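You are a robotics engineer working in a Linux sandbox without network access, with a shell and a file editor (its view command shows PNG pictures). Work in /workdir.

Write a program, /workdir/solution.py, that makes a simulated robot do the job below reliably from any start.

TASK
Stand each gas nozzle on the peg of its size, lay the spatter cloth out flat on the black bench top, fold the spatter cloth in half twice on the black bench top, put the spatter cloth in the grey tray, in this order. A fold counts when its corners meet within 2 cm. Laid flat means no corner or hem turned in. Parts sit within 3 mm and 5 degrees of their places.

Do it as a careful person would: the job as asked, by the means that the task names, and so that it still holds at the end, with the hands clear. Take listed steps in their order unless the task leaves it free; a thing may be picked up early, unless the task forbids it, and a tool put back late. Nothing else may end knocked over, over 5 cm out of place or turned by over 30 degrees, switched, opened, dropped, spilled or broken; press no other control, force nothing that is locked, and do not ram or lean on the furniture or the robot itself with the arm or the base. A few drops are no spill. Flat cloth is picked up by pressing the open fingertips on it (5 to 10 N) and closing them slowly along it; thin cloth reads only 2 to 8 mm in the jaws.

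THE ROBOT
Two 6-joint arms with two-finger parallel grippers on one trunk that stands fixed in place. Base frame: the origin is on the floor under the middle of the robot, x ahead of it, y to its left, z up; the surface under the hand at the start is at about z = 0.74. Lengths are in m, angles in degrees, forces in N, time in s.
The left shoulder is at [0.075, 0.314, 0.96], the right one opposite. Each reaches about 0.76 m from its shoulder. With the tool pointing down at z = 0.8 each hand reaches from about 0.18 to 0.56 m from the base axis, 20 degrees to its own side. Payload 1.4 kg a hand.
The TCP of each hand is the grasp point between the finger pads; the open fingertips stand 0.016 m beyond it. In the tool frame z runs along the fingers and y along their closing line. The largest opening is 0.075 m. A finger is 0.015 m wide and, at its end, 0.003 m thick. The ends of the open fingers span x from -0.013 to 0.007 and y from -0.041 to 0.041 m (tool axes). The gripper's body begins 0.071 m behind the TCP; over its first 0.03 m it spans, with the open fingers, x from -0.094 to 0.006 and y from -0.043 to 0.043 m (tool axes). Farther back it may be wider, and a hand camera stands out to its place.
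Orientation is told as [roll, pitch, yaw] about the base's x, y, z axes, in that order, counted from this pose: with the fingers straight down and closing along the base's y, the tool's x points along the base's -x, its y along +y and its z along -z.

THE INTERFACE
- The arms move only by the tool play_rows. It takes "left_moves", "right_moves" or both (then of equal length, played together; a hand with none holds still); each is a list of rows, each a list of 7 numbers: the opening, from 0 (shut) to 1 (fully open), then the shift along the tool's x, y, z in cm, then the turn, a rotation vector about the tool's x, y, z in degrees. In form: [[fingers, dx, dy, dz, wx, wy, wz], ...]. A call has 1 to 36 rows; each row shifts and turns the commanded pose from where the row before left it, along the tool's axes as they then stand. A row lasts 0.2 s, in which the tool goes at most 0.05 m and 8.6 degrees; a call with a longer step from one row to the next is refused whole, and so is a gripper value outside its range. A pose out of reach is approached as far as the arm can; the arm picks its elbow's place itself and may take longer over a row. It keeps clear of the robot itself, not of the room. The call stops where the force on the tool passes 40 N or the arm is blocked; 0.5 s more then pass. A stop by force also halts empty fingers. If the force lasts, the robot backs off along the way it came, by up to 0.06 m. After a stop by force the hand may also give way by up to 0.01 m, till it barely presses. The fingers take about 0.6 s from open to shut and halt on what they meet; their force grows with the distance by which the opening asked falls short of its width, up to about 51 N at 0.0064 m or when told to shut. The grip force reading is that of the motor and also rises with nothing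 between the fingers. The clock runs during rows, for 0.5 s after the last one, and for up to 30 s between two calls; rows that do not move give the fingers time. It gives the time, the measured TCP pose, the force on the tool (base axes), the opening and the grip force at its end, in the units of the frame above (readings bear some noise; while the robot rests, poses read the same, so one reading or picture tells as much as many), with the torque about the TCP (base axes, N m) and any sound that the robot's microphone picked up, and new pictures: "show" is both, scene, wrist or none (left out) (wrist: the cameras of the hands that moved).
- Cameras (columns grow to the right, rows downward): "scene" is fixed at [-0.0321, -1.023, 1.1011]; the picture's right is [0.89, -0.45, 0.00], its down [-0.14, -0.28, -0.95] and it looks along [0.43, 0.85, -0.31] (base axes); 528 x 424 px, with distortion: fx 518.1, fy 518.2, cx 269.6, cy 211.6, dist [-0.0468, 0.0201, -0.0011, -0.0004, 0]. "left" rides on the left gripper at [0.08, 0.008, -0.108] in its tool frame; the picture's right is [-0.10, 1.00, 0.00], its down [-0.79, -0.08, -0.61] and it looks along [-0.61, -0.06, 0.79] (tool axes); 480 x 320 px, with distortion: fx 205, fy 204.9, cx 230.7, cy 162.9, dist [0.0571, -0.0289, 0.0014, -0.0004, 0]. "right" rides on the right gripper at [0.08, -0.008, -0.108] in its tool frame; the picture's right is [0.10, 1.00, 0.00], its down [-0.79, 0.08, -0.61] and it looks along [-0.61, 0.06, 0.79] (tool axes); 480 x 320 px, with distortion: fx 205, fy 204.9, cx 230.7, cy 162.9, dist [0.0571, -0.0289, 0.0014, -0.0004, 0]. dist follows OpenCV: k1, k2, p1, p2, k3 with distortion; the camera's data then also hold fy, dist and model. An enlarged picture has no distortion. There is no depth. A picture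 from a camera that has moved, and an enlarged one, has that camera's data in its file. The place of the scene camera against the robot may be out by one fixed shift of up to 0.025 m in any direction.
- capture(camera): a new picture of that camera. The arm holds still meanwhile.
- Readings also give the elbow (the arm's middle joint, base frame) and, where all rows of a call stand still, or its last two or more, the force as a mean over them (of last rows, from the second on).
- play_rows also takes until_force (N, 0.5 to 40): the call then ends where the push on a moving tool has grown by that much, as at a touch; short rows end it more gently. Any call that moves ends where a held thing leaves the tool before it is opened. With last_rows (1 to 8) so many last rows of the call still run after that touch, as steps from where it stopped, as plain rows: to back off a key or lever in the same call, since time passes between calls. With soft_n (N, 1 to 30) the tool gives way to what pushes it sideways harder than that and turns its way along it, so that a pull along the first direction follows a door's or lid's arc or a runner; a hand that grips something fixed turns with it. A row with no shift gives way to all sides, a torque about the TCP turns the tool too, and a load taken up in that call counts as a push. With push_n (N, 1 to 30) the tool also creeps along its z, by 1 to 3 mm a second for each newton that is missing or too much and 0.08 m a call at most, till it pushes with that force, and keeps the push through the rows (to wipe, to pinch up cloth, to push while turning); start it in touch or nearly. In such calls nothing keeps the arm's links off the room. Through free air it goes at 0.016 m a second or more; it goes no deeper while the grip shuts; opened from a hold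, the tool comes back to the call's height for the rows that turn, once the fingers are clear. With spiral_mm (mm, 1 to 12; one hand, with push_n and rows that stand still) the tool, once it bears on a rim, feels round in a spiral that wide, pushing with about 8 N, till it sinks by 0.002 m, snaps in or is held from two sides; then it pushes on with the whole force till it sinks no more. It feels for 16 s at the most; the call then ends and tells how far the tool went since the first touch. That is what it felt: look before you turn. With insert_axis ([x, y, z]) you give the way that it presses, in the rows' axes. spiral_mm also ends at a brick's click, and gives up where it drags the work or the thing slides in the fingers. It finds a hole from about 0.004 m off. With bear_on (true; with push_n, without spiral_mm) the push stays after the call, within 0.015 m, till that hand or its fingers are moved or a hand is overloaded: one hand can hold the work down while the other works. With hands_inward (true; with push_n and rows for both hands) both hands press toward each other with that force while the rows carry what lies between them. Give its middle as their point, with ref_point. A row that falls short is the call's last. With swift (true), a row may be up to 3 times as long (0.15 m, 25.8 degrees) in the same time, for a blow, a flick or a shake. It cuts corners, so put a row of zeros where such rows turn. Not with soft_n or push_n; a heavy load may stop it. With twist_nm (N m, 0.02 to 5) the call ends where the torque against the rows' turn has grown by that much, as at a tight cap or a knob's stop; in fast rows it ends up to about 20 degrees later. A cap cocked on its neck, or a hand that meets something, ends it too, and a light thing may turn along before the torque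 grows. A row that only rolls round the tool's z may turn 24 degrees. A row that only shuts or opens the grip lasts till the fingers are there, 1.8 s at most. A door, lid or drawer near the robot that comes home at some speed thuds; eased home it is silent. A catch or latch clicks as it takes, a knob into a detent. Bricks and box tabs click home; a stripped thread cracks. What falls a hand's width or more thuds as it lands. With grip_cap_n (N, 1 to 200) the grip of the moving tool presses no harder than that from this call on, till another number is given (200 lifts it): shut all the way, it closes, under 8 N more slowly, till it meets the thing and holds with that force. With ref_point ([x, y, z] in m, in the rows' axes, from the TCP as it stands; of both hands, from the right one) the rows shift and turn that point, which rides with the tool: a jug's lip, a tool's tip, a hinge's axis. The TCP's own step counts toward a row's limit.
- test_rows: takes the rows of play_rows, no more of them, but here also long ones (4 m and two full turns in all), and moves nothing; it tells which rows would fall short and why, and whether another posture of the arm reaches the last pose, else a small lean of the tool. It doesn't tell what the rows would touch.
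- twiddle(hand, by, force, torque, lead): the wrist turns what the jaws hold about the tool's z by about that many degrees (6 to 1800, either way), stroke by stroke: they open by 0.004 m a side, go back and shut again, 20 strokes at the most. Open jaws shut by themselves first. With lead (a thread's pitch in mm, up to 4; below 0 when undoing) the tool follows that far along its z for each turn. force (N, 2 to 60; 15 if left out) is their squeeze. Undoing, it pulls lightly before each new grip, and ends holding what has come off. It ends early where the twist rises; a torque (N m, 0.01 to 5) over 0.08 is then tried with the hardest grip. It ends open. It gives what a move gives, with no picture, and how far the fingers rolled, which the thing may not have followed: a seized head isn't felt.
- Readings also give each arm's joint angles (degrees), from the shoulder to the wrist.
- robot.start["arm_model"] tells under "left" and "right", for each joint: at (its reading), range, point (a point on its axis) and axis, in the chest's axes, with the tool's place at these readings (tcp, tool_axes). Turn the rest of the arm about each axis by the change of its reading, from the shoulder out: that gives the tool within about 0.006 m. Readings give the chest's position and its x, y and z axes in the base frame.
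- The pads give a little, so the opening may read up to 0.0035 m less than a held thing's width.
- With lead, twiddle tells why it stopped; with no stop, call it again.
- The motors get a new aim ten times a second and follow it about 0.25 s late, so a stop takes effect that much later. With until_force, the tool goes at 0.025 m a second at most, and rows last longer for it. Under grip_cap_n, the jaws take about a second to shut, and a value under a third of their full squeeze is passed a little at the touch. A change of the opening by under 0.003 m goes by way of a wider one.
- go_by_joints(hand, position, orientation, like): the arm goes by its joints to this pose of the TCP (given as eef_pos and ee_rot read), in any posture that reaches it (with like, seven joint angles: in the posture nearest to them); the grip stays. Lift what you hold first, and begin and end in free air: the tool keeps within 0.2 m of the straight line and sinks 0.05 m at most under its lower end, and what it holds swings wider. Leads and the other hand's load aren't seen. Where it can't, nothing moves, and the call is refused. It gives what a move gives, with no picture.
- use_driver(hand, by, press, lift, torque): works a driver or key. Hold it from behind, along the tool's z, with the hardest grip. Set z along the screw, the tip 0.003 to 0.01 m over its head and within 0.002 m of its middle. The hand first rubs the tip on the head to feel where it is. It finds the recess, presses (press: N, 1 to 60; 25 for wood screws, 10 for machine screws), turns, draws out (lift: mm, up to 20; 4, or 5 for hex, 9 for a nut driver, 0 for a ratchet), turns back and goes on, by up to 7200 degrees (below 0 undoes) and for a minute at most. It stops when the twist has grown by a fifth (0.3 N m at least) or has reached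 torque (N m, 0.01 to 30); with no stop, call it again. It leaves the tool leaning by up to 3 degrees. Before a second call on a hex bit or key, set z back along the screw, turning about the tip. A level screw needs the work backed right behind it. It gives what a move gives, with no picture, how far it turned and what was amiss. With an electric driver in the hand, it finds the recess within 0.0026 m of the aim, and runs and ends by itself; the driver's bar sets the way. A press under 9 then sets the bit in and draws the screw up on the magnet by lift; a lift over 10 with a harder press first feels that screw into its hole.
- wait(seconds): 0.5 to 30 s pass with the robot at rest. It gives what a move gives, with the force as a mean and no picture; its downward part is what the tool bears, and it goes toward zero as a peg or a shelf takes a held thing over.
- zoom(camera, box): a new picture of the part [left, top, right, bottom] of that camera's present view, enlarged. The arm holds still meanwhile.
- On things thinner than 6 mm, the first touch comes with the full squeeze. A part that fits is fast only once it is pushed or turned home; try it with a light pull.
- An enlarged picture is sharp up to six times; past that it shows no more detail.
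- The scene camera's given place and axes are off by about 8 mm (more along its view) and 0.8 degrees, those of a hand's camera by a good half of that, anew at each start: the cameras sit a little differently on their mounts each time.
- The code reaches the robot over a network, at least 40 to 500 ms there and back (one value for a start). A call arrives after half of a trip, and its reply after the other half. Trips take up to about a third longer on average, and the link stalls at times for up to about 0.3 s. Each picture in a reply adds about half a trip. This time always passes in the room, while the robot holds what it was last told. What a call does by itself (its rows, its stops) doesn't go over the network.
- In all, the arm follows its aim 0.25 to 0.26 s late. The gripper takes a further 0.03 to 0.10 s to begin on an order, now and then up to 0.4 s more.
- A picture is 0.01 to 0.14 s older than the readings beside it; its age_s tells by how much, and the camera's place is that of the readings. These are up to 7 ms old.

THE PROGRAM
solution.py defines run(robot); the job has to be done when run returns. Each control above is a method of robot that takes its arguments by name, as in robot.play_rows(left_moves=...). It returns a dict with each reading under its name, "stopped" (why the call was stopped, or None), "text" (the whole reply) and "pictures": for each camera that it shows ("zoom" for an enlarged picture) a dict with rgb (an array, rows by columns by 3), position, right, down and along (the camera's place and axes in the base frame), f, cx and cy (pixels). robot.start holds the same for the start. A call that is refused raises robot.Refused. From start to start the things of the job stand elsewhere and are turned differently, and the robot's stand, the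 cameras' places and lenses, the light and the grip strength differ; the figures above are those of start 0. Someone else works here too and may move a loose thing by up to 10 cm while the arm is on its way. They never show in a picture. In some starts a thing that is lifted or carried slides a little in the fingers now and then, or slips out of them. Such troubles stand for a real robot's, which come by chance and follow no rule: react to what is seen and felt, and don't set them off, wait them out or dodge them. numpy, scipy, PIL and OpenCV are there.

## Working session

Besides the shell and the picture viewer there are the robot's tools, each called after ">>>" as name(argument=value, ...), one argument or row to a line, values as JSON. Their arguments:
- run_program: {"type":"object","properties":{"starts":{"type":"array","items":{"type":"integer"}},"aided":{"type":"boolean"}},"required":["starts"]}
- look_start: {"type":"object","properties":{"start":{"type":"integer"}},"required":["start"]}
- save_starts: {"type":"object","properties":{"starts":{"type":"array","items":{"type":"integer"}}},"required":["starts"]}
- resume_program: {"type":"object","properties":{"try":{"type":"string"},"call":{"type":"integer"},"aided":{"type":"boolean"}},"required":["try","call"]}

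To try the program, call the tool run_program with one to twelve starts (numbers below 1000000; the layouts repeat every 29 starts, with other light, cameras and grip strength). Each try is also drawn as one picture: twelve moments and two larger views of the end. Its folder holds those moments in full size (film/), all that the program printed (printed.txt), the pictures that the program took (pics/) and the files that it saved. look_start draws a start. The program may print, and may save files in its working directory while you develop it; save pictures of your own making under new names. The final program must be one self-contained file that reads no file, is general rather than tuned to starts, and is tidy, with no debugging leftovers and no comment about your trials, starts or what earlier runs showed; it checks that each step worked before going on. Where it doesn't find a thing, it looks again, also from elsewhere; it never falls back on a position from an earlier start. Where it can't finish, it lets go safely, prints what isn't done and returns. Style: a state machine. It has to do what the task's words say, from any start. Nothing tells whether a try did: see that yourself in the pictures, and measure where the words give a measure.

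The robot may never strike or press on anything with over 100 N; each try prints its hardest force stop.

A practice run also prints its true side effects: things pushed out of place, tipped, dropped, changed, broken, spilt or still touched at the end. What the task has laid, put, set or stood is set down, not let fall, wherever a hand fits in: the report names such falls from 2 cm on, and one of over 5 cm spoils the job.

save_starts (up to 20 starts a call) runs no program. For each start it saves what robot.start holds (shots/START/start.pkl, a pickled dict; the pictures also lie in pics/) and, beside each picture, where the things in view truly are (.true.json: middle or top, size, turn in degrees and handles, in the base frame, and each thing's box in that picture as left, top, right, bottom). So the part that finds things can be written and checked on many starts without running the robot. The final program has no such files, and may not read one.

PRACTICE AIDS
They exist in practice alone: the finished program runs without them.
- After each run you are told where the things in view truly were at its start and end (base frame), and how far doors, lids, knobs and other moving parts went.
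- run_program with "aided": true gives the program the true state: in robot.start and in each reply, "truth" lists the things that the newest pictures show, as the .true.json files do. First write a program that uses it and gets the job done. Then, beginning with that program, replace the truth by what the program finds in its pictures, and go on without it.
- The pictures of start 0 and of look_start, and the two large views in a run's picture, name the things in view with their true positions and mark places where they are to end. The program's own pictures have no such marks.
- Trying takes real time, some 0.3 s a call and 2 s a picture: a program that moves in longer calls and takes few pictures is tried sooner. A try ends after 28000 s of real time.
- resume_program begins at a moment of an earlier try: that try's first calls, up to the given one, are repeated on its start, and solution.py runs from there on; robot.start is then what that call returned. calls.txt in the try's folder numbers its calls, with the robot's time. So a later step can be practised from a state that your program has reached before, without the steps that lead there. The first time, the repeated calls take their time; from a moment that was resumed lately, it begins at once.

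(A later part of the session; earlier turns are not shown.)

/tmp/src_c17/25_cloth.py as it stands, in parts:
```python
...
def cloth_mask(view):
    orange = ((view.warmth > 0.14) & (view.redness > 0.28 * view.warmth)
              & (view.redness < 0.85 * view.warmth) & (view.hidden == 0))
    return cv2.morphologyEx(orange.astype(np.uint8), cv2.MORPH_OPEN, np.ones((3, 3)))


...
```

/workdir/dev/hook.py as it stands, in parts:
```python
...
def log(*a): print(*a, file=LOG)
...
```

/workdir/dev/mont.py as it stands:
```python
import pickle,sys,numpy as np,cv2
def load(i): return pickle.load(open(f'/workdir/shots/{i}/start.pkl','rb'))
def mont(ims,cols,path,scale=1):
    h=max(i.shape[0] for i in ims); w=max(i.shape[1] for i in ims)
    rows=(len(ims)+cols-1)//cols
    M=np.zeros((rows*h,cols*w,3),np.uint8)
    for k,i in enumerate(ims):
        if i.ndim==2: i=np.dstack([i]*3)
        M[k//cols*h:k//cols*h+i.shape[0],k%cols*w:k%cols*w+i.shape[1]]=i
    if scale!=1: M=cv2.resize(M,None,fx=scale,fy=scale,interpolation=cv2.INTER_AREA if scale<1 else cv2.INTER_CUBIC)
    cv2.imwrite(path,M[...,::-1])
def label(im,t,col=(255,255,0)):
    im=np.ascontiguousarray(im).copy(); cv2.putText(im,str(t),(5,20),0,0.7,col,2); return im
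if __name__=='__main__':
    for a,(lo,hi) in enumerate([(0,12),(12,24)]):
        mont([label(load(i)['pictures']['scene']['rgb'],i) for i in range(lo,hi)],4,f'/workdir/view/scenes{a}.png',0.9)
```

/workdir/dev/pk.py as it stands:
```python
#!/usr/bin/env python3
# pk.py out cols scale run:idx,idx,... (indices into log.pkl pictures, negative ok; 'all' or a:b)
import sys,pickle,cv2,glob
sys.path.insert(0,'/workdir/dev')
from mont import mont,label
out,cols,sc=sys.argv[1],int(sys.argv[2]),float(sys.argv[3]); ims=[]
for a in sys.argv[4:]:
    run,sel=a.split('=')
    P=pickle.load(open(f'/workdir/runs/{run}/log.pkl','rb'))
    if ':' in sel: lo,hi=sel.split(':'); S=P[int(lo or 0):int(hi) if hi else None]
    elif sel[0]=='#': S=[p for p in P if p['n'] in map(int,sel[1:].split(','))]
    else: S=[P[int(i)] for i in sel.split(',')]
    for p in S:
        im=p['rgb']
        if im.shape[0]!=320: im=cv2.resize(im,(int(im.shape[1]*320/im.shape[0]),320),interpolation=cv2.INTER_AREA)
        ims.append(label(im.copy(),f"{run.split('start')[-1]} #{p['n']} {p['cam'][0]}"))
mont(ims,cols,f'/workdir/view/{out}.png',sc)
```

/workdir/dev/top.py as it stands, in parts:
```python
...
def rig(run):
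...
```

```bash
cd /workdir; cat > /tmp/t7.py <<'P'
import pickle,glob,json,sys
import numpy as np
for k in (7,22,26,17,14,21,16,13,9,19,15):
    pose=pickle.load(open(sorted(glob.glob(f'/workdir/runs/*_start{k}/cal.pkl'))[-1],'rb'))[4]
    P=pickle.load(open(f'runs/088_start{k}/log.pkl','rb'))
    out=[];lf=[]
    for p in P:
        for t in p.get('truth',[]) or []:
            if t['name']=='grey tray' and 'middle' in t: out.append((p['n'],np.round(t['middle'][:2],3).tolist(),t.get('turn_deg',t.get('turn'))))
            if 'leaf' in t['name'] or 'instr' in t['name']: lf.append((np.round(t['middle'][:2],3).tolist(),t.get('size'),t.get('turn_deg',t.get('turn'))))
    print(k,np.round(pose,3),out[:1],out[-1:],lf[:1])
print([t for t in P[3]['truth'] if 'tray' in t['name']])
P
python /tmp/t7.py; sed -n 201,235p runs/088_start21/log.txt | cut -c1-260
```

```text
   corners [[264, 315, 741], [271, -123, 742], [620, -120, 741], [615, 313, 741]]
#174 n L[-2,-1,-7,1] s[436,352,440,342]b8 2.3/0.0 2.3
#175 t=319.6 play_rows {'left_moves': 18, 'right_moves': 18} | l [0.4411, 0.2824, 0.847] [2.2, 2.0, -90.2] F[-0.9, -0.1, 0.7] w0.0448 0.1 | r [0.4311, -0.1202, 0.8317] [1.5, -0.9, 90.6] F[-2.4, -1.0, -0.7] w0.0446 0.1
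#176 t=319.6 capture {'camera': 'left'}
#177 t=319.6 capture {'camera': 'right'}
#178 t=321.4 play_rows {'left_moves': 1, 'right_moves': 1} | l [0.4114, 0.2893, 0.814] [0.8, 2.0, -93.9] F[0.4, -0.5, -1.8] w0.0448 0.0 | r [0.4438, -0.1094, 0.8161] [0.5, -0.9, 90.8] F[-2.7, -1.8, 1.1] w0.0446 0.1
#179 t=322.3 play_rows {'left_moves': 1, 'right_moves': 1} | l [0.4172, 0.2877, 0.8078] [2.6, 1.7, -94.3] F[1.0, -0.3, 0.1] w0.0448 0.0 | r [0.4477, -0.1078, 0.798] [-1.0, -1.5, 90.8] F[0.4, -0.2, 0.0] w0.0446 0.0
#180 t=323.6 play_rows {'left_moves': 3, 'right_moves': 3} | l [0.4128, 0.2894, 0.773] [1.3, 1.9, -94.2] F[-0.5, -0.6, 0.5] w0.0448 0.0 | r [0.4409, -0.1124, 0.7687] [-0.2, -0.6, 90.8] F[-0.6, -0.1, 0.3] w0.0446 0.1
#181 t=324.4 play_rows {'left_moves': 1, 'right_moves': 1} | l [0.4116, 0.2899, 0.771] [0.9, 2.0, -94.2] F[-1.3, -0.3, 0.0] w0.0448 0.0 | r [0.4407, -0.1132, 0.7653] [0.0, -0.1, 90.9] F[-1.7, -2.0, 0.7] w0.0446 0.0
#182 t=327.6 play_rows {'left_moves': 12, 'right_moves': 12} | l [0.4148, 0.2882, 0.7583] [1.1, 1.1, -94.2] F[-0.7, 0.1, 7.7] w0.0446 0.1 | r [0.4425, -0.1099, 0.7578] [-0.5, -0.6, 90.9] F[0.6, -0.1, 9.8] w0.0446 0.1
#183 t=328.9 play_rows {'left_moves': 3, 'right_moves': 3} | l [0.4151, 0.2887, 0.7581] [1.3, 1.1, -94.1] F[0.3, 0.7, 10.1] w0.0446 0.0 | r [0.4425, -0.11, 0.7576] [-0.4, -0.6, 90.9] F[-0.9, -0.4, 8.1] w0.0445 0.1
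#184 t=330.2 play_rows {'left_moves': 3, 'right_moves': 3} | l [0.415, 0.2889, 0.7587] [2.3, 1.1, -94.1] F[2.0, -1.1, 8.1] w0.0448 0.0 | r [0.4434, -0.1111, 0.7572] [0.1, -0.3, 90.8] F[-2.1, -1.4, 9.5] w0.0445 0.0
#185 t=331.5 play_rows {'left_moves': 3, 'right_moves': 3} | l [0.4149, 0.2891, 0.7587] [2.3, 1.1, -94.1] F[0.1, -0.3, 5.5] w0.0448 0.0 | r [0.4436, -0.1109, 0.757] [0.9, 0.0, 91.0] F[-0.4, -1.7, 7.6] w0.0445 0.2
#186 t=332.8 play_rows {'left_moves': 3, 'right_moves': 3} | l [0.4145, 0.2887, 0.7582] [2.0, 1.0, -94.1] F[-0.2, 0.1, 6.4] w0.0448 0.1 | r [0.4436, -0.1108, 0.7568] [1.4, -0.2, 91.1] F[-1.4, -1.5, 8.7] w0.0445 0.1
#187 t=334.1 play_rows {'left_moves': 3, 'right_moves': 3} | l [0.4146, 0.2887, 0.7582] [2.0, 1.0, -94.1] F[-1.0, 0.7, 7.3] w0.0448 0.1 | r [0.4437, -0.1106, 0.7568] [2.0, 0.1, 91.1] F[-1.3, -1.8, 9.4] w0.0445 0.1
#188 t=342.6 play_rows {'left_moves': 12, 'right_moves': 12} | l [0.416, 0.2884, 0.7581] [2.0, 1.0, -94.1] F[-0.1, -0.4, 8.2] w0.0025 27.2 | r [0.4463, -0.1088, 0.7569] [1.5, -0.4, 91.1] F[-1.1, -0.9, 9.3] w0.0027 13.0
#189 t=343.9 play_rows {'left_moves': 3, 'right_moves': 3} | l [0.4168, 0.2893, 0.7599] [2.2, 1.4, -94.1] F[-0.2, -1.0, 2.7] w0.0025 27.2 | r [0.4468, -0.1089, 0.758] [1.5, -0.3, 91.1] F[-0.8, -0.5, 3.4] w0.0027 12.9
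#189 pinch [('l', 2.5), ('r', 2.7)]
   tips off [[3, 0, 0], [4, 2, 3]]
#190 t=345.6 play_rows {'left_moves': 5, 'right_moves': 5} | l [0.4096, 0.2899, 0.8122] [0.8, 1.4, -94.3] F[1.9, -0.5, -0.8] w0.0025 27.2 | r [0.4394, -0.112, 0.8006] [2.1, -0.9, 90.9] F[0.5, 0.6, -0.7] w0.0027 12.4
#191 t=345.6 capture {'camera': 'left'}
#192 t=345.6 capture {'camera': 'right'}
#193 t=348.8 play_rows {'left_moves': 9, 'right_moves': 9} | l [0.4108, 0.2887, 0.964] [6.3, 1.3, -85.1] F[-0.9, 0.2, -0.6] w0.0025 26.7 | r [0.4415, -0.1102, 0.959] [-4.0, -0.8, 96.3] F[0.4, 0.0, -0.8] w0.0027 12.6
#194 t=351.6 play_rows {'left_moves': 10, 'right_moves': 10} | l [0.5385, 0.2967, 0.9572] [17.9, 1.7, -89.5] F[-2.9, -0.7, -1.2] w0.0025 27.1 | r [0.5372, -0.109, 0.9523] [-15.3, -0.9, 91.9] F[-3.0, -0.9, -1.3] w0.0027 12.8
#195 t=357.2 play_rows {'left_moves': 24, 'right_moves': 24} | l [0.2929, 0.2947, 0.7742] [26.3, 0.7, -89.0] F[0.1, -0.2, 2.4] w0.0025 26.5 | r [0.2939, -0.1101, 0.7647] [-24.0, -1.0, 91.3] F[0.2, -0.1, 1.0] w0.0027 13.2
#196 t=358.9 play_rows {'left_moves': 5, 'right_moves': 5} | l [0.2915, 0.2963, 0.7737] [26.4, 1.3, -88.9] F[0.4, 1.6, -0.6] w0.0255 0.1 | r [0.2911, -0.1147, 0.763] [-23.6, -0.4, 91.3] F[-1.0, -0.2, 1.0] w0.0255 0.1
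#197 t=360.7 play_rows {'left_moves': 5, 'right_moves': 5} | l [0.2866, 0.2982, 0.8488] [26.0, 1.6, -89.0] F[0.6, 0.7, -1.7] w0.0255 0.0 | r [0.2889, -0.1161, 0.8384] [-23.0, 0.3, 91.4] F[0.6, 0.1, 0.0] w0.0255 0.0
#198 t=365.0 play_rows {'right_moves': 18} | r [0.2249, -0.4811, 0.9581] [0.2, -0.5, -23.1] F[-1.3, 1.6, -1.1] w0.0749 0.1
#199 t=368.5 play_rows {'left_moves': 14} | l [0.3009, 0.1361, 0.9953] [1.5, -2.5, 0.5] F[-1.0, 1.6, -1.4] w0.0 40.4
#200 t=368.5 capture {'camera': 'left'}
#201 t=368.5 capture {'camera': 'scene'}
#201 half sides [440, 32, 438, 71] c0 [418, 337, 1] 0.56 20
   corners [[418, 337, 741], [449, -102, 741], [454, -134, 741], [480, 303, 741]]
  seen [178,439,171,442]b36
#201 f1 [-62,34][-5,32] s[178,439,171,442]b36 turn_l 2.5/2.7Traceback (most recent call last):
  File "/tmp/t7.py", line 10, in <module>
    if 'leaf' in t['name'] or 'instr' in t['name']: lf.append((np.round(t['middle'][:2],3).tolist(),t.get('size'),t.get('turn_deg',t.get('turn'))))
                                                                        ~^^^^^^^^^^
KeyError: 'middle'
```

```bash
cd /workdir; sed -i "s/lf.append((np.round(t\['middle'\]\[:2\],3).tolist(),/lf.append((np.round(t.get('middle',t.get('top'))[:2],3).tolist(),/" /tmp/t7.py; python /tmp/t7.py; cat dev/ov.py; python dev/pk.py a 2 1.6 '088_start21=#176,191' '088_start16=#80,94,81,95' ; grep -n "capture" runs/088_start16/log.txt | sed -n 8,22p
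```

```text
# ov.py out cols run... : the overviews of check_flat with true corners
import sys; args=sys.argv[1:]; sys.argv=['x']; __name__='t'
exec(open('/workdir/dev/top.py').read())
ims=[]
for a in args[2:]:
    run,_,lim=a.partition('='); P,view,arms,strip=rig(run); n=0
    for i,p in enumerate(P):
        if p['cam']=='left' and p['box'] is None and p['state']['left_eef_pos'][2]>.97 and p['n']>3 and P[i-1]['cam']!='left' or (p['cam']=='left' and p['box'] is None and p['state']['left_eef_pos'][2]>.97 and p['n']>3 and P[i-1]['state']['left_eef_pos'][2]<.96):
            v=view(p); K=truth(P,p['n']); y0=strip.p[1]-.62
            g=Grid((.14,y0),(.74,y0+.66),.0024); im,seen=v.from_above(v.rgb,g,.742); im=im.copy(); im[~seen]//=4
            for j,q in enumerate(K): cv2.circle(im,tuple(g.cell(q[None,:2])[0][::-1].round().astype(int).tolist()),3,[(255,0,0),(0,255,0),(0,255,255),(255,0,255)][j],-1)
            ims.append(label(np.ascontiguousarray(im[::-1,::-1]),f"{run.split('start')[-1]} #{p['n']}")); n+=1
            if lim and n>=int(lim): break
mont(ims,int(args[1]),f'/workdir/view/{args[0]}.png',1)
48:#42 t=81.7 capture {'camera': 'right'}
51:#45 t=86.3 capture {'camera': 'left'}
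52:#46 t=86.3 capture {'camera': 'scene'}
86:#75 t=127.7 capture {'camera': 'left'}
88:#77 t=129.3 capture {'camera': 'left'}
89:#78 t=129.3 capture {'camera': 'scene'}
94:#80 t=134.0 capture {'camera': 'left'}
95:#81 t=134.0 capture {'camera': 'right'}
113:#97 t=161.3 capture {'camera': 'left'}
114:#98 t=161.3 capture {'camera': 'right'}
131:#103 t=172.6 capture {'camera': 'right'}
134:#106 t=178.5 capture {'camera': 'left'}
135:#107 t=178.5 capture {'camera': 'scene'}
153:#122 t=206.3 capture {'camera': 'right'}
156:#125 t=210.5 capture {'camera': 'left'}Traceback (most recent call last):
  File "/tmp/t7.py", line 10, in <module>
    if 'leaf' in t['name'] or 'instr' in t['name']: lf.append((np.round(t.get('middle',t.get('top'))[:2],3).tolist(),t.get('size'),t.get('turn_deg',t.get('turn'))))
                                                                        ~~~~~~~~~~~~~~~~~~~~~~~~~~~~^^^^
TypeError: 'NoneType' object is not subscriptable
```

View /workdir/view/a.png

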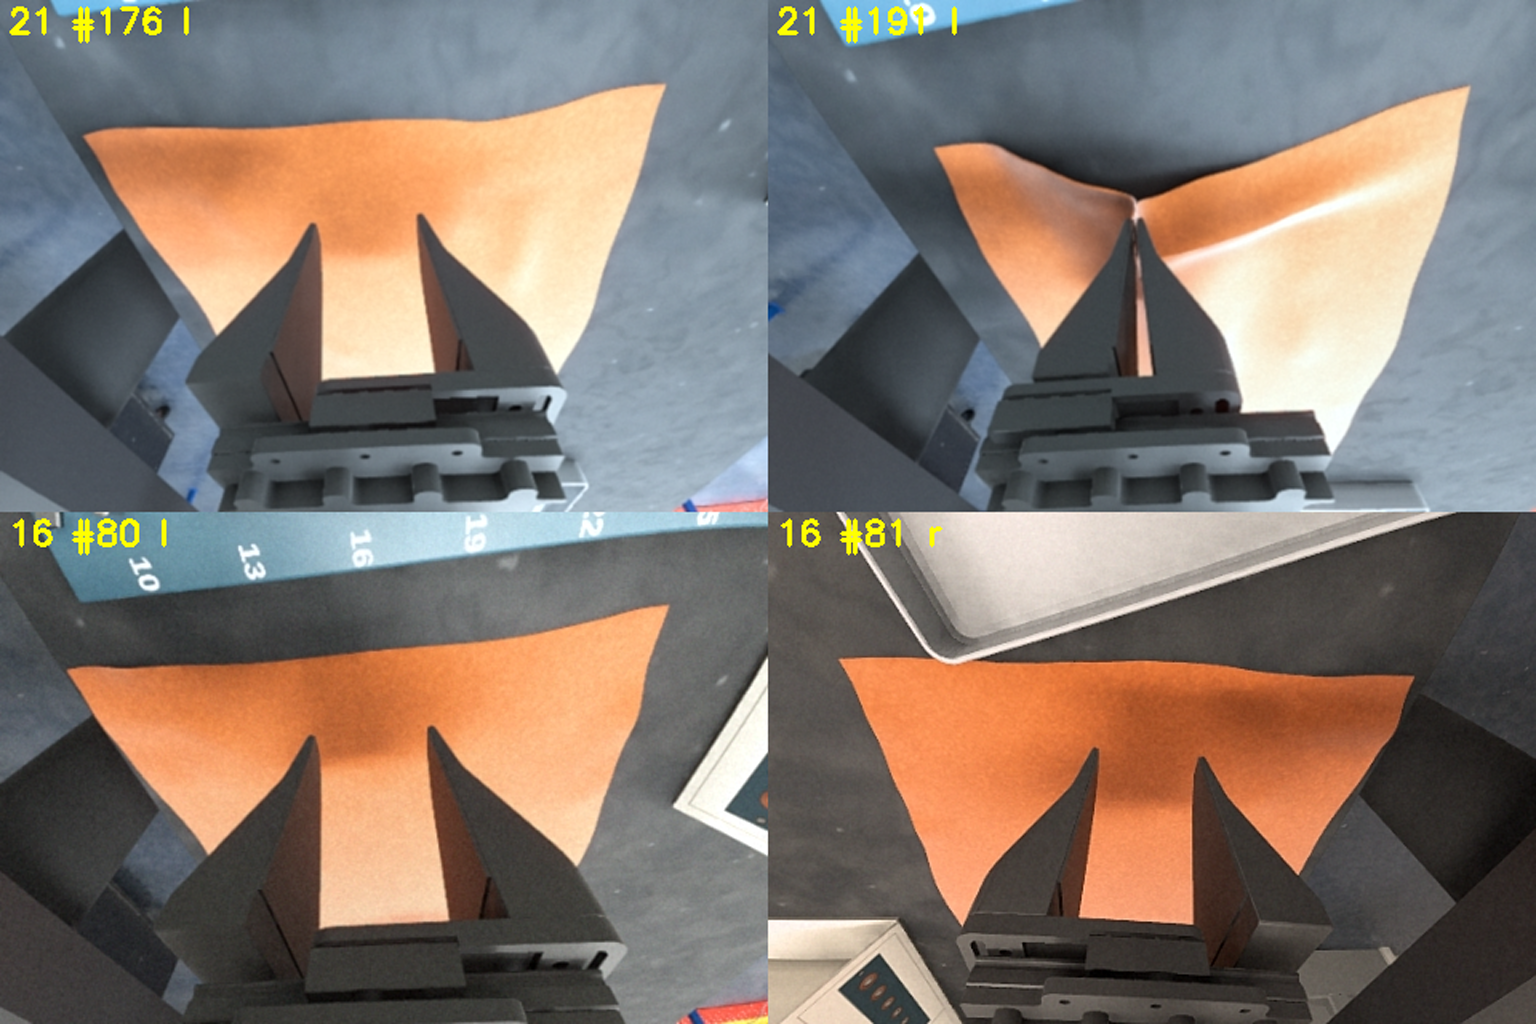

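```bash
cd /workdir; cat dev/top.py; grep -n "class View" -A75 src/20_vision.py
```

```text
# top.py out cols run=#n,n ... : rectified views with true corners
import sys; exec(open('/workdir/dev/lib.py').read())
import re
class Fake:
    def __init__(s, P): s.P = P; s.start = dict(START0, **P[0]['state']); s.start['arm_model'] = START0['arm_model']
def rig(run):
    P = pickle.load(open(f'/workdir/runs/{run}/log.pkl', 'rb')); k = int(run.split('start')[-1])
    cal = glob.glob(f'/workdir/runs/{run}/cal.pkl') or sorted(glob.glob(f'/workdir/runs/*_start{k}/cal.pkl'))
    cal = pickle.load(open(cal[-1], 'rb')); link = Link(Fake(P)); arms = {}
    for h, off, sh in (('left', cal[0], cal[1]), ('right', cal[2], cal[3])):
        p = next(p for p in P if p['cam'] == h and p['box'] is None); link.reading = p['state']; link.picture = lambda *a, p=p: p
        arms[h] = Arm(link, h); arms[h].offsets, arms[h].shift = off, sh
    def view(p):
        link.reading = p['state']; link.picture = lambda *a: p
        return arms[p['cam']].look()
    return P, view, arms, Strip(*cal[4])
def truth(P, n):
    for p in sorted(P, key=lambda p: abs(p['n'] - n + .1)):
        for t in p['truth'] or []:
            if 'own_corners' in t: return np.array(t['own_corners'])
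if __name__ == '__main__':
    ims = []
    for a in sys.argv[3:]:
        run, sel = a.split('='); P, view, _, _ = rig(run)
        for p in P:
            if p['n'] in map(int, sel[1:].split(',')) and p['cam'] != 'scene':
                v = view(p); K = truth(P, p['n']); y0 = round(K[1, 1] - .23, 2)
                g = Grid((.26, y0), (.68, y0 + .3), .001); im, seen = v.from_above(v.rgb, g, .745); im = im.copy(); im[~seen] //= 4
                for x in np.arange(.3, .68, .05): im[int(g.cell([[x, 0]])[0][0]), ::4] = 255
                for i, q in enumerate(K): cv2.circle(im, tuple(g.cell(q[None, :2])[0][::-1].round().astype(int).tolist()), 3, [(255,0,0),(0,255,0),(0,255,255),(255,0,255)][i], -1)
                ims.append(label(np.ascontiguousarray(im[::-1, ::-1]), f"{run.split('start')[-1]} #{p['n']} {p['cam'][0]}"))
    mont(ims, int(sys.argv[2]), f'/workdir/view/{sys.argv[1]}.png', 1)
5:class View:
6-    """An undistorted picture with the place (p) and axes (R) of its camera."""
7-
8-    def __init__(self, picture):
9-        self.f = float(picture['f'])
10-        self.centre = np.array([picture['cx'], picture['cy']], float)
11-        self.p = np.array(picture['position'], float)
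12-        axes = np.array([picture['right'], picture['down'], picture['along']]).T
13-        self.R = Rotation.from_matrix(axes).as_matrix()
14-        self.rgb = np.ascontiguousarray(picture['rgb'])
15-        self.size = np.array(self.rgb.shape[1::-1])
16-        if 'dist' in picture:
17-            ideal = np.array([[self.f, 0, self.centre[0]], [0, self.f, self.centre[1]], [0, 0, 1]])
18-            real = ideal.copy()
19-            real[1, 1] = picture.get('fy', self.f)
20-            maps = cv2.initUndistortRectifyMap(real, np.array(picture['dist'], float), None, ideal,
21-                                               tuple(self.size), cv2.CV_32FC1)
22-            self.rgb = cv2.remap(self.rgb, *maps, cv2.INTER_CUBIC, borderMode=cv2.BORDER_REPLICATE)
23-        red, green, blue = cv2.split(cv2.GaussianBlur(self.rgb.astype(np.float32), (0, 0), 0.8))
24-        warmth = (red - blue) / (red + blue + 20)
25-        self.light = np.log(red + green + blue + 30)
26-        grey = (np.abs(warmth) < 0.2) & (self.light < 6.1)
27-        self.warmth = warmth - (np.median(warmth[grey]) if grey.sum() > 2000 else 0.0)
28-        self.redness = (red - green) / (red + green + 20)
29-        self.hidden = np.zeros(self.light.shape, np.uint8)
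30-
31-    def local(self, points):
32-        return (np.atleast_2d(points) - self.p) @ self.R
33-
34-    def flatten(self, local):
35-        return self.f * local[:, :2] / np.maximum(local[:, 2:], 1e-3) + self.centre
36-
37-    def pixels(self, points):
38-        return self.flatten(self.local(points))
39-
40-    def on_plane(self, pixels, z):
41-        pixels = np.atleast_2d(pixels)
42-        rays = np.c_[(pixels - self.centre) / self.f, np.ones(len(pixels))] @ self.R.T
43-        return self.p + rays * (z - self.p[2]) / np.minimum(rays[:, 2:], -1e-3)
44-
45-    def shows(self, points, margin=2):
46-        pixels = self.pixels(points)
47-        inside = ((pixels >= margin) & (pixels < self.size - 1 - margin)).all(1)
48-        cells = pixels[inside].round().astype(int)
49-        inside[inside] = self.hidden[cells[:, 1], cells[:, 0]] == 0
50-        return inside
51-
52-    def hide(self, body):
53-        """Marks what a convex body covers."""
54-        ahead = body[self.local(body)[:, 2] > 0.005]
55-        if len(ahead) > 2:
56-            pixels = np.clip(self.pixels(ahead), -20000, 20000).round().astype(np.int32)
57-            cv2.fillConvexPoly(self.hidden, cv2.convexHull(pixels), 1)
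58-
59-    def pale(self):
60-        """How much lighter than the bench top each pixel is, and which ones have no colour."""
61-        plain = (np.abs(self.warmth) < 0.07) & (self.hidden == 0)
62-        bench = np.percentile(self.light[plain], 35) if plain.any() else np.inf
63-        return self.light - bench, plain
64-
65-    def from_above(self, image, grid, z):
66-        """The image on a level plane, and where on that plane it is really seen."""
67-        points = grid.points(z)
68-        pixels = self.pixels(points).astype(np.float32).reshape(*grid.shape, 2)
69-        return (cv2.remap(image, pixels, None, cv2.INTER_LINEAR),
70-                self.shows(points).reshape(grid.shape))
71-
72-
73-class Grid:
74-    """A map of the bench: rows run along x, columns along y."""
75-
76-    def __init__(self, low, high, step):
77-        self.low, self.step = np.array(low[:2], float), step
78-        self.shape = tuple(np.ceil((np.array(high[:2]) - self.low) / step).astype(int))
79-
80-    def points(self, z):
```

```bash
cd /workdir; cat dev/lib.py | head -20; cat > /tmp/t8.py <<'P'
import sys; sys.argv=['x']; __name__='t'
exec(open('/workdir/dev/top.py').read())
ims=[]
for run,ns in (('088_start21',(176,191,177)),('088_start16',(97,98,80))):
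    P,view,arms,strip=rig(run)
    for p in P:
        if p['n'] in ns and p['cam']!='scene':
            v=view(p); m=cloth_mask(v); im=v.rgb.copy()
            cs,_=cv2.findContours(m,cv2.RETR_LIST,cv2.CHAIN_APPROX_NONE); cv2.drawContours(im,cs,-1,(0,0,255),1)
            ims.append(label(im,f"{run[-2:]} {p['n']}"))
            if p['n'] in (176,191):
                for (x,y) in ((390,80),(380,150),(350,190),(340,220),(200,120),(400,120),(100,40)): print(p['n'],(x,y),v.rgb[y,x],round(float(v.warmth[y,x]),3),round(float(v.redness[y,x]),3))
mont(ims,3,'/workdir/view/a.png',1.2)
P
python /tmp/t8.py
```

```text
import glob, pickle, sys, os
sys.path.insert(0,'/workdir/dev')
for f in sorted(glob.glob('/workdir/src/*.py')): exec(compile(open(f).read(), f, 'exec'))
from mont import load, mont, label
np.set_printoptions(precision=4, suppress=True, linewidth=200)
START0=load(0)
def chain(h): return Chain(START0['arm_model'][h], np.array(START0['chest position']))
def mm(v): return (np.array(v, float) * 1000).round().astype(int).tolist()
176 (390, 80) [253 210 162] 0.295 0.087
176 (380, 150) [209 199 184] 0.146 0.024
176 (350, 190) [255 239 206] 0.188 0.031
176 (340, 220) [242 237 220] 0.132 0.009
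176 (200, 120) [236 146  85] 0.527 0.223
176 (400, 120) [128 141 153] 0.004 -0.043
176 (100, 40) [ 95 109 123] -0.03 -0.061
191 (390, 80) [252 206 158] 0.308 0.093
191 (380, 150) [249 221 182] 0.238 0.057
191 (350, 190) [249 234 203] 0.189 0.031
191 (340, 220) [248 253 241] 0.106 -0.008
191 (200, 120) [150 113 101] 0.28 0.136
191 (400, 120) [252 236 203] 0.193 0.03
191 (100, 40) [ 87  99 108] -0.012 -0.058
```

View /workdir/view/a.png

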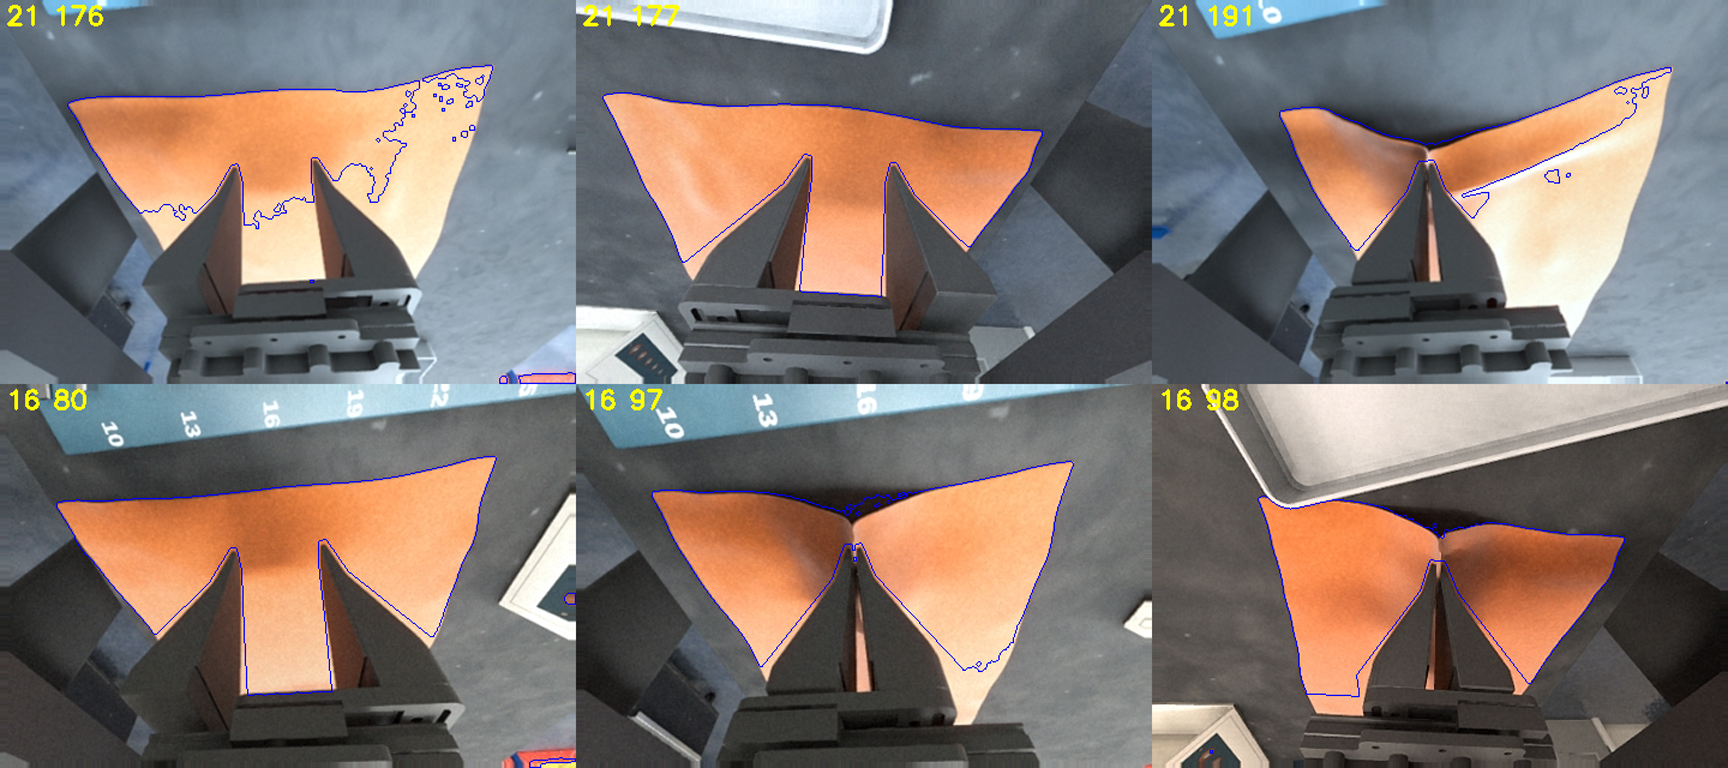

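```bash
cd /workdir; grep -n "redness\|\.warmth" src/*.py; sed -i "/leaf/d" /tmp/t7.py; python /tmp/t7.py 2>&1 | cut -c1-400; cat > /tmp/t9.py <<'P'
import sys; sys.argv=['x']; __name__='t'
exec(open('/workdir/dev/top.py').read())
def new_mask(view):
    red, green, blue = cv2.split(cv2.GaussianBlur(view.rgb.astype(np.float32), (0, 0), 0.8))
    warmth = (red - blue) / (red + blue + 20)
    grey = (np.abs(warmth) < 0.2) & (view.light < 6.1)
    redness = view.redness - (np.median(view.redness[grey]) if grey.sum() > 2000 else 0.0)
    orange = (view.warmth > 0.14) & (view.redness > 0.28 * view.warmth) & (view.redness < 0.85 * view.warmth)
    glare = (red > 230) & (view.warmth > 0.09) & (redness > 0.2 * view.warmth) & (redness < 0.85 * view.warmth)
    return cv2.morphologyEx(((orange|glare)&(view.hidden==0)).astype(np.uint8), cv2.MORPH_OPEN, np.ones((3, 3)))
res=[]
for run in sorted(glob.glob('/workdir/runs/08[68]_*')):
    run=run.split('/')[-1]
    try: P,view,arms,strip=rig(run)
    except Exception as e: continue
    best=None
    for p in P[2::2]:
        if p['cam']=='scene': continue
        v=view(p); a,b=cloth_mask(v),new_mask(v); d=int((a!=b).sum())
        if best is None or d>best[0]:
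            im=v.rgb.copy()
            for m,c in ((a,(0,0,255)),(b,(0,255,0))):
                cs,_=cv2.findContours(m,cv2.RETR_LIST,cv2.CHAIN_APPROX_NONE); cv2.drawContours(im,cs,-1,c,1)
            best=(d,label(cv2.resize(im,(480,320)),f"{run[-2:]} {p['n']} {d}"))
    res.append(best)
res.sort(key=lambda r:-r[0])
mont([r[1] for r in res[:16]],4,'/workdir/view/a.png',.9)
P
python /tmp/t9.py
```

```text
src/20_vision.py:27:        self.warmth = warmth - (np.median(warmth[grey]) if grey.sum() > 2000 else 0.0)
src/20_vision.py:28:        self.redness = (red - green) / (red + green + 20)
src/20_vision.py:61:        plain = (np.abs(self.warmth) < 0.07) & (self.hidden == 0)
src/20_vision.py:287:        brown = cv2.dilate((view.warmth > 0.22).astype(np.uint8), np.ones((7, 7)))
src/20_vision.py:289:        parts = [(PLATE_BODY, -view.warmth, 0.012, 8, 1.0)]
src/20_vision.py:290:        parts += [(head, view.warmth, 0.012, 3, 1.0) for head in PEG_HEADS]
src/20_vision.py:308:    blue = (view.warmth < -0.06) & (view.redness < -0.04) & (view.light > 5.0)
src/20_vision.py:309:    votes = blue - 0.3 * (np.abs(view.warmth) < 0.06)
src/20_vision.py:338:        parts = [(body, view.warmth, 0.02, 2.5, nozzle_height(size) - 0.0035)]
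src/20_vision.py:368:    brown = (view.warmth > 0.12) & (view.redness > 0.06) & (view.hidden == 0)
src/20_vision.py:375:        copper = np.median(view.light[part]) < 6.15 and np.median(view.redness[part] / view.warmth[part]) > 0.4
src/25_cloth.py:61:    orange = ((view.warmth > 0.14) & (view.redness > 0.28 * view.warmth)
src/25_cloth.py:62:              & (view.redness < 0.85 * view.warmth) & (view.hidden == 0))
7 [0.372 0.21  0.003] [] [] []
22 [ 0.37   0.305 -0.018] [] [] []
26 [ 0.37   0.211 -0.004] [] [] []
17 [ 0.415  0.209 -0.004] [] [] []
14 [0.36  0.309 0.003] [] [] []
21 [ 0.465  0.408 -0.019] [] [] []
16 [ 0.472  0.309 -0.004] [] [] []
13 [ 0.459  0.414 -0.006] [] [] []
9 [ 0.472  0.306 -0.007] [] [] []
19 [0.399 0.314 0.009] [] [] []
15 [ 0.372  0.256 -0.009] [] [] []
[{'name': 'grey tray', 'top': [0.316, -0.401, 0.744], 'size': [0.254, 0.274], 'yaw': -89.0}, {'name': 'grey tray', 'centre': [0.316, -0.401, 0.757], 'size': [0.27, 0.29, 0.035], 'yaw': -89.0, 'tilt': 0, 'foot_top_z': [0.74, 0.775]}]
```

View /workdir/view/a.png

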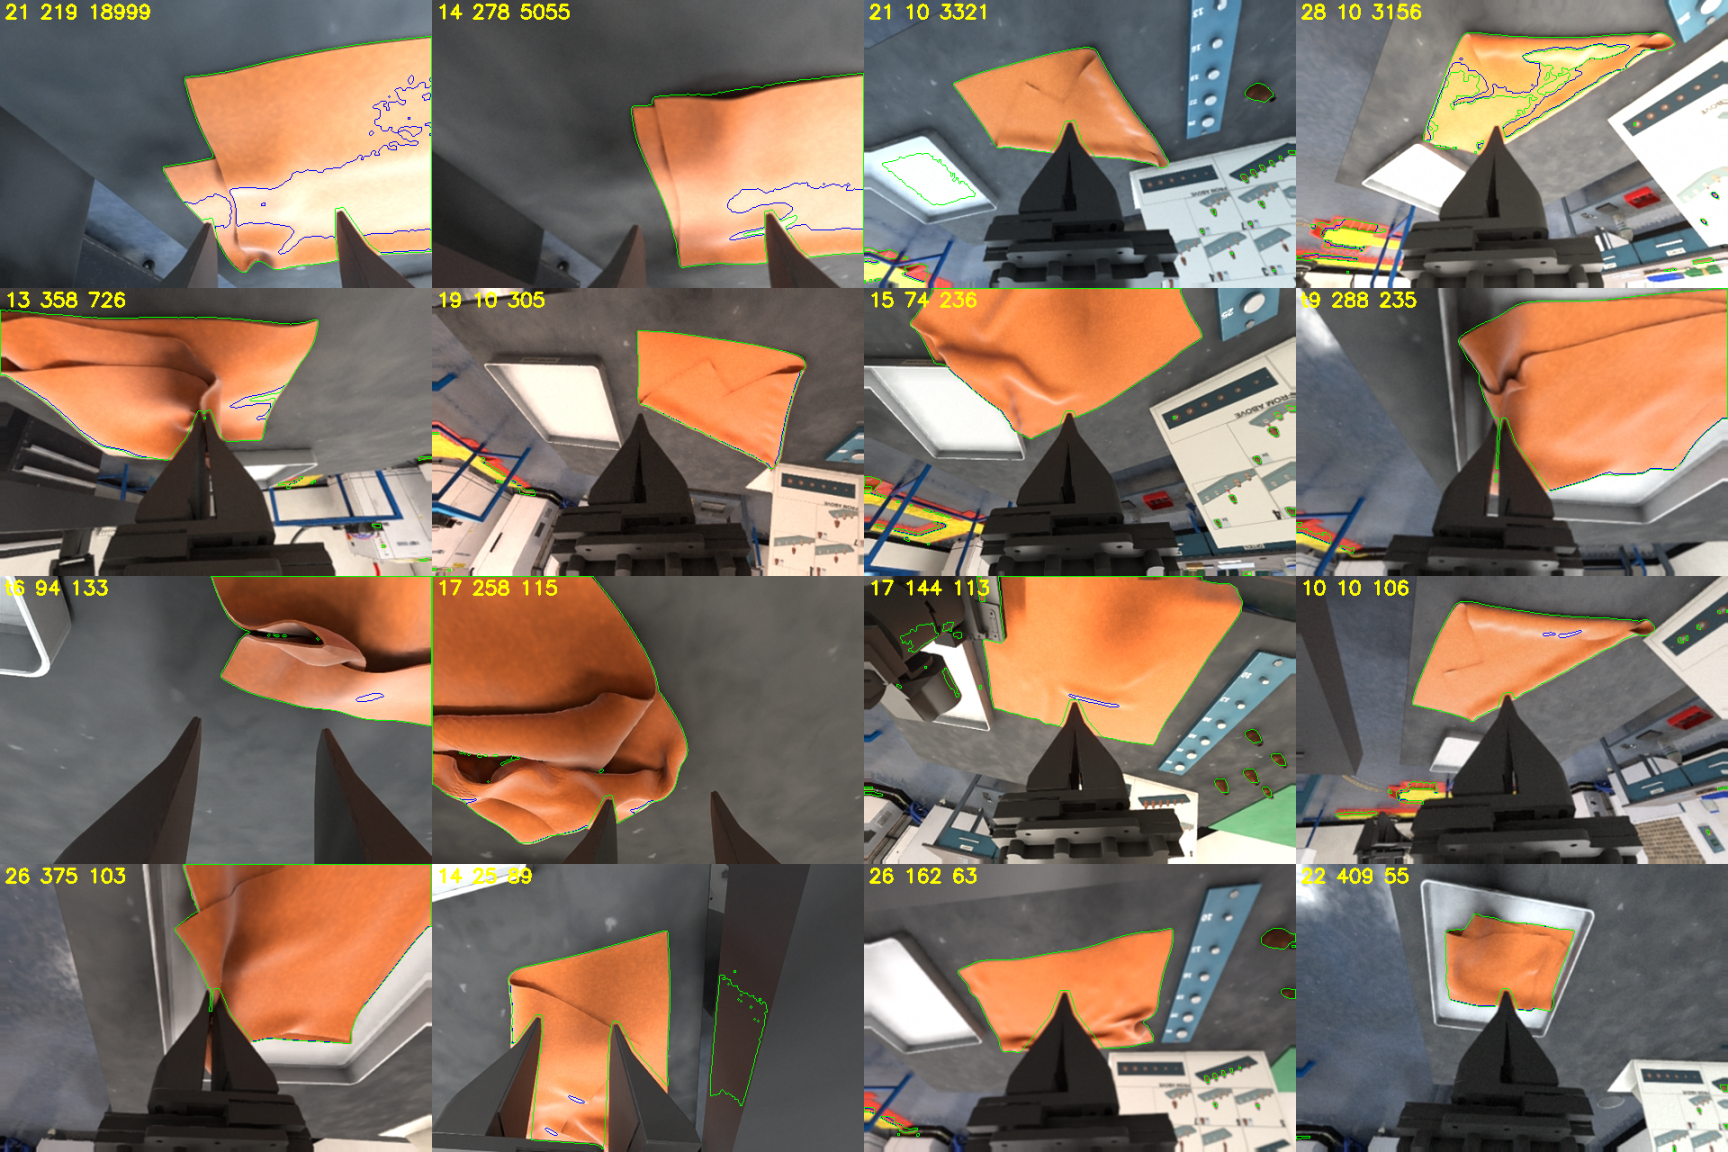

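```bash
cd /workdir; python - <<'P'
s=open('/tmp/t9.py').read()
a=s.index('def new_mask'); b=s.index('res=[]')
s=s[:a]+'''def new_mask(view):
    red, _, blue = cv2.split(cv2.GaussianBlur(view.rgb.astype(np.float32), (0, 0), 0.8))
    orange = (view.warmth > 0.14) & (view.redness > 0.28 * view.warmth) & (view.redness < 0.85 * view.warmth)
    glare = (red > 225) & (view.warmth > 0.1) & (blue < red - 28) & (blue > 0.35 * red)
    return cv2.morphologyEx(((orange|glare)&(view.hidden==0)).astype(np.uint8), cv2.MORPH_OPEN, np.ones((3, 3)))
'''+s[b:]
s=s.replace("08[68]_*","08[4678]_*").replace("P[2::2]","P[1::2]+P[2:12:2]").replace('res[:16]],4','res[:20]],5').replace(',.9)',',.75)')
open('/tmp/t9.py','w').write(s)
P
python /tmp/t9.py;  sed -i "s/'middle' in t: out.append((p\['n'\],np.round(t\['middle'\]\[:2\],3).tolist(),t.get('turn_deg',t.get('turn'))))/'centre' in t: out.append((p['n'],np.round(t['centre'][:2],3).tolist(),t['yaw']))/" /tmp/t7.py; python /tmp/t7.py | head -11
```

```text
7 [0.372 0.21  0.003] [(5, [0.374, -0.487], -98.0)] [(427, [0.374, -0.487], -98.0)] []
22 [ 0.37   0.305 -0.018] [(1, [0.382, -0.388], -92.0)] [(410, [0.382, -0.388], -92.0)] []
26 [ 0.37   0.211 -0.004] [(5, [0.376, -0.462], -82.0)] [(384, [0.376, -0.462], -82.0)] []
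17 [ 0.415  0.209 -0.004] [(1, [0.437, -0.46], -85.0)] [(268, [0.437, -0.46], -85.0)] []
14 [0.36  0.309 0.003] [(5, [0.422, -0.388], -93.0)] [(438, [0.422, -0.388], -93.0)] []
21 [ 0.465  0.408 -0.019] [(5, [0.555, -0.311], -92.0)] [(411, [0.555, -0.311], -92.0)] []
16 [ 0.472  0.309 -0.004] [(1, [0.45, -0.38], -72.0)] [(248, [0.45, -0.38], -72.0)] []
13 [ 0.459  0.414 -0.006] [(1, [0.465, -0.275], -101.0)] [(448, [0.465, -0.275], -101.0)] []
9 [ 0.472  0.306 -0.007] [(5, [0.552, -0.376], -103.0)] [(294, [0.552, -0.376], -103.0)] []
19 [0.399 0.314 0.009] [(1, [0.449, -0.389], -92.0)] [(273, [0.449, -0.389], -92.0)] []
15 [ 0.372  0.256 -0.009] [(1, [0.316, -0.401], -89.0)] [(282, [0.407, -0.342], -128.0)] []
```

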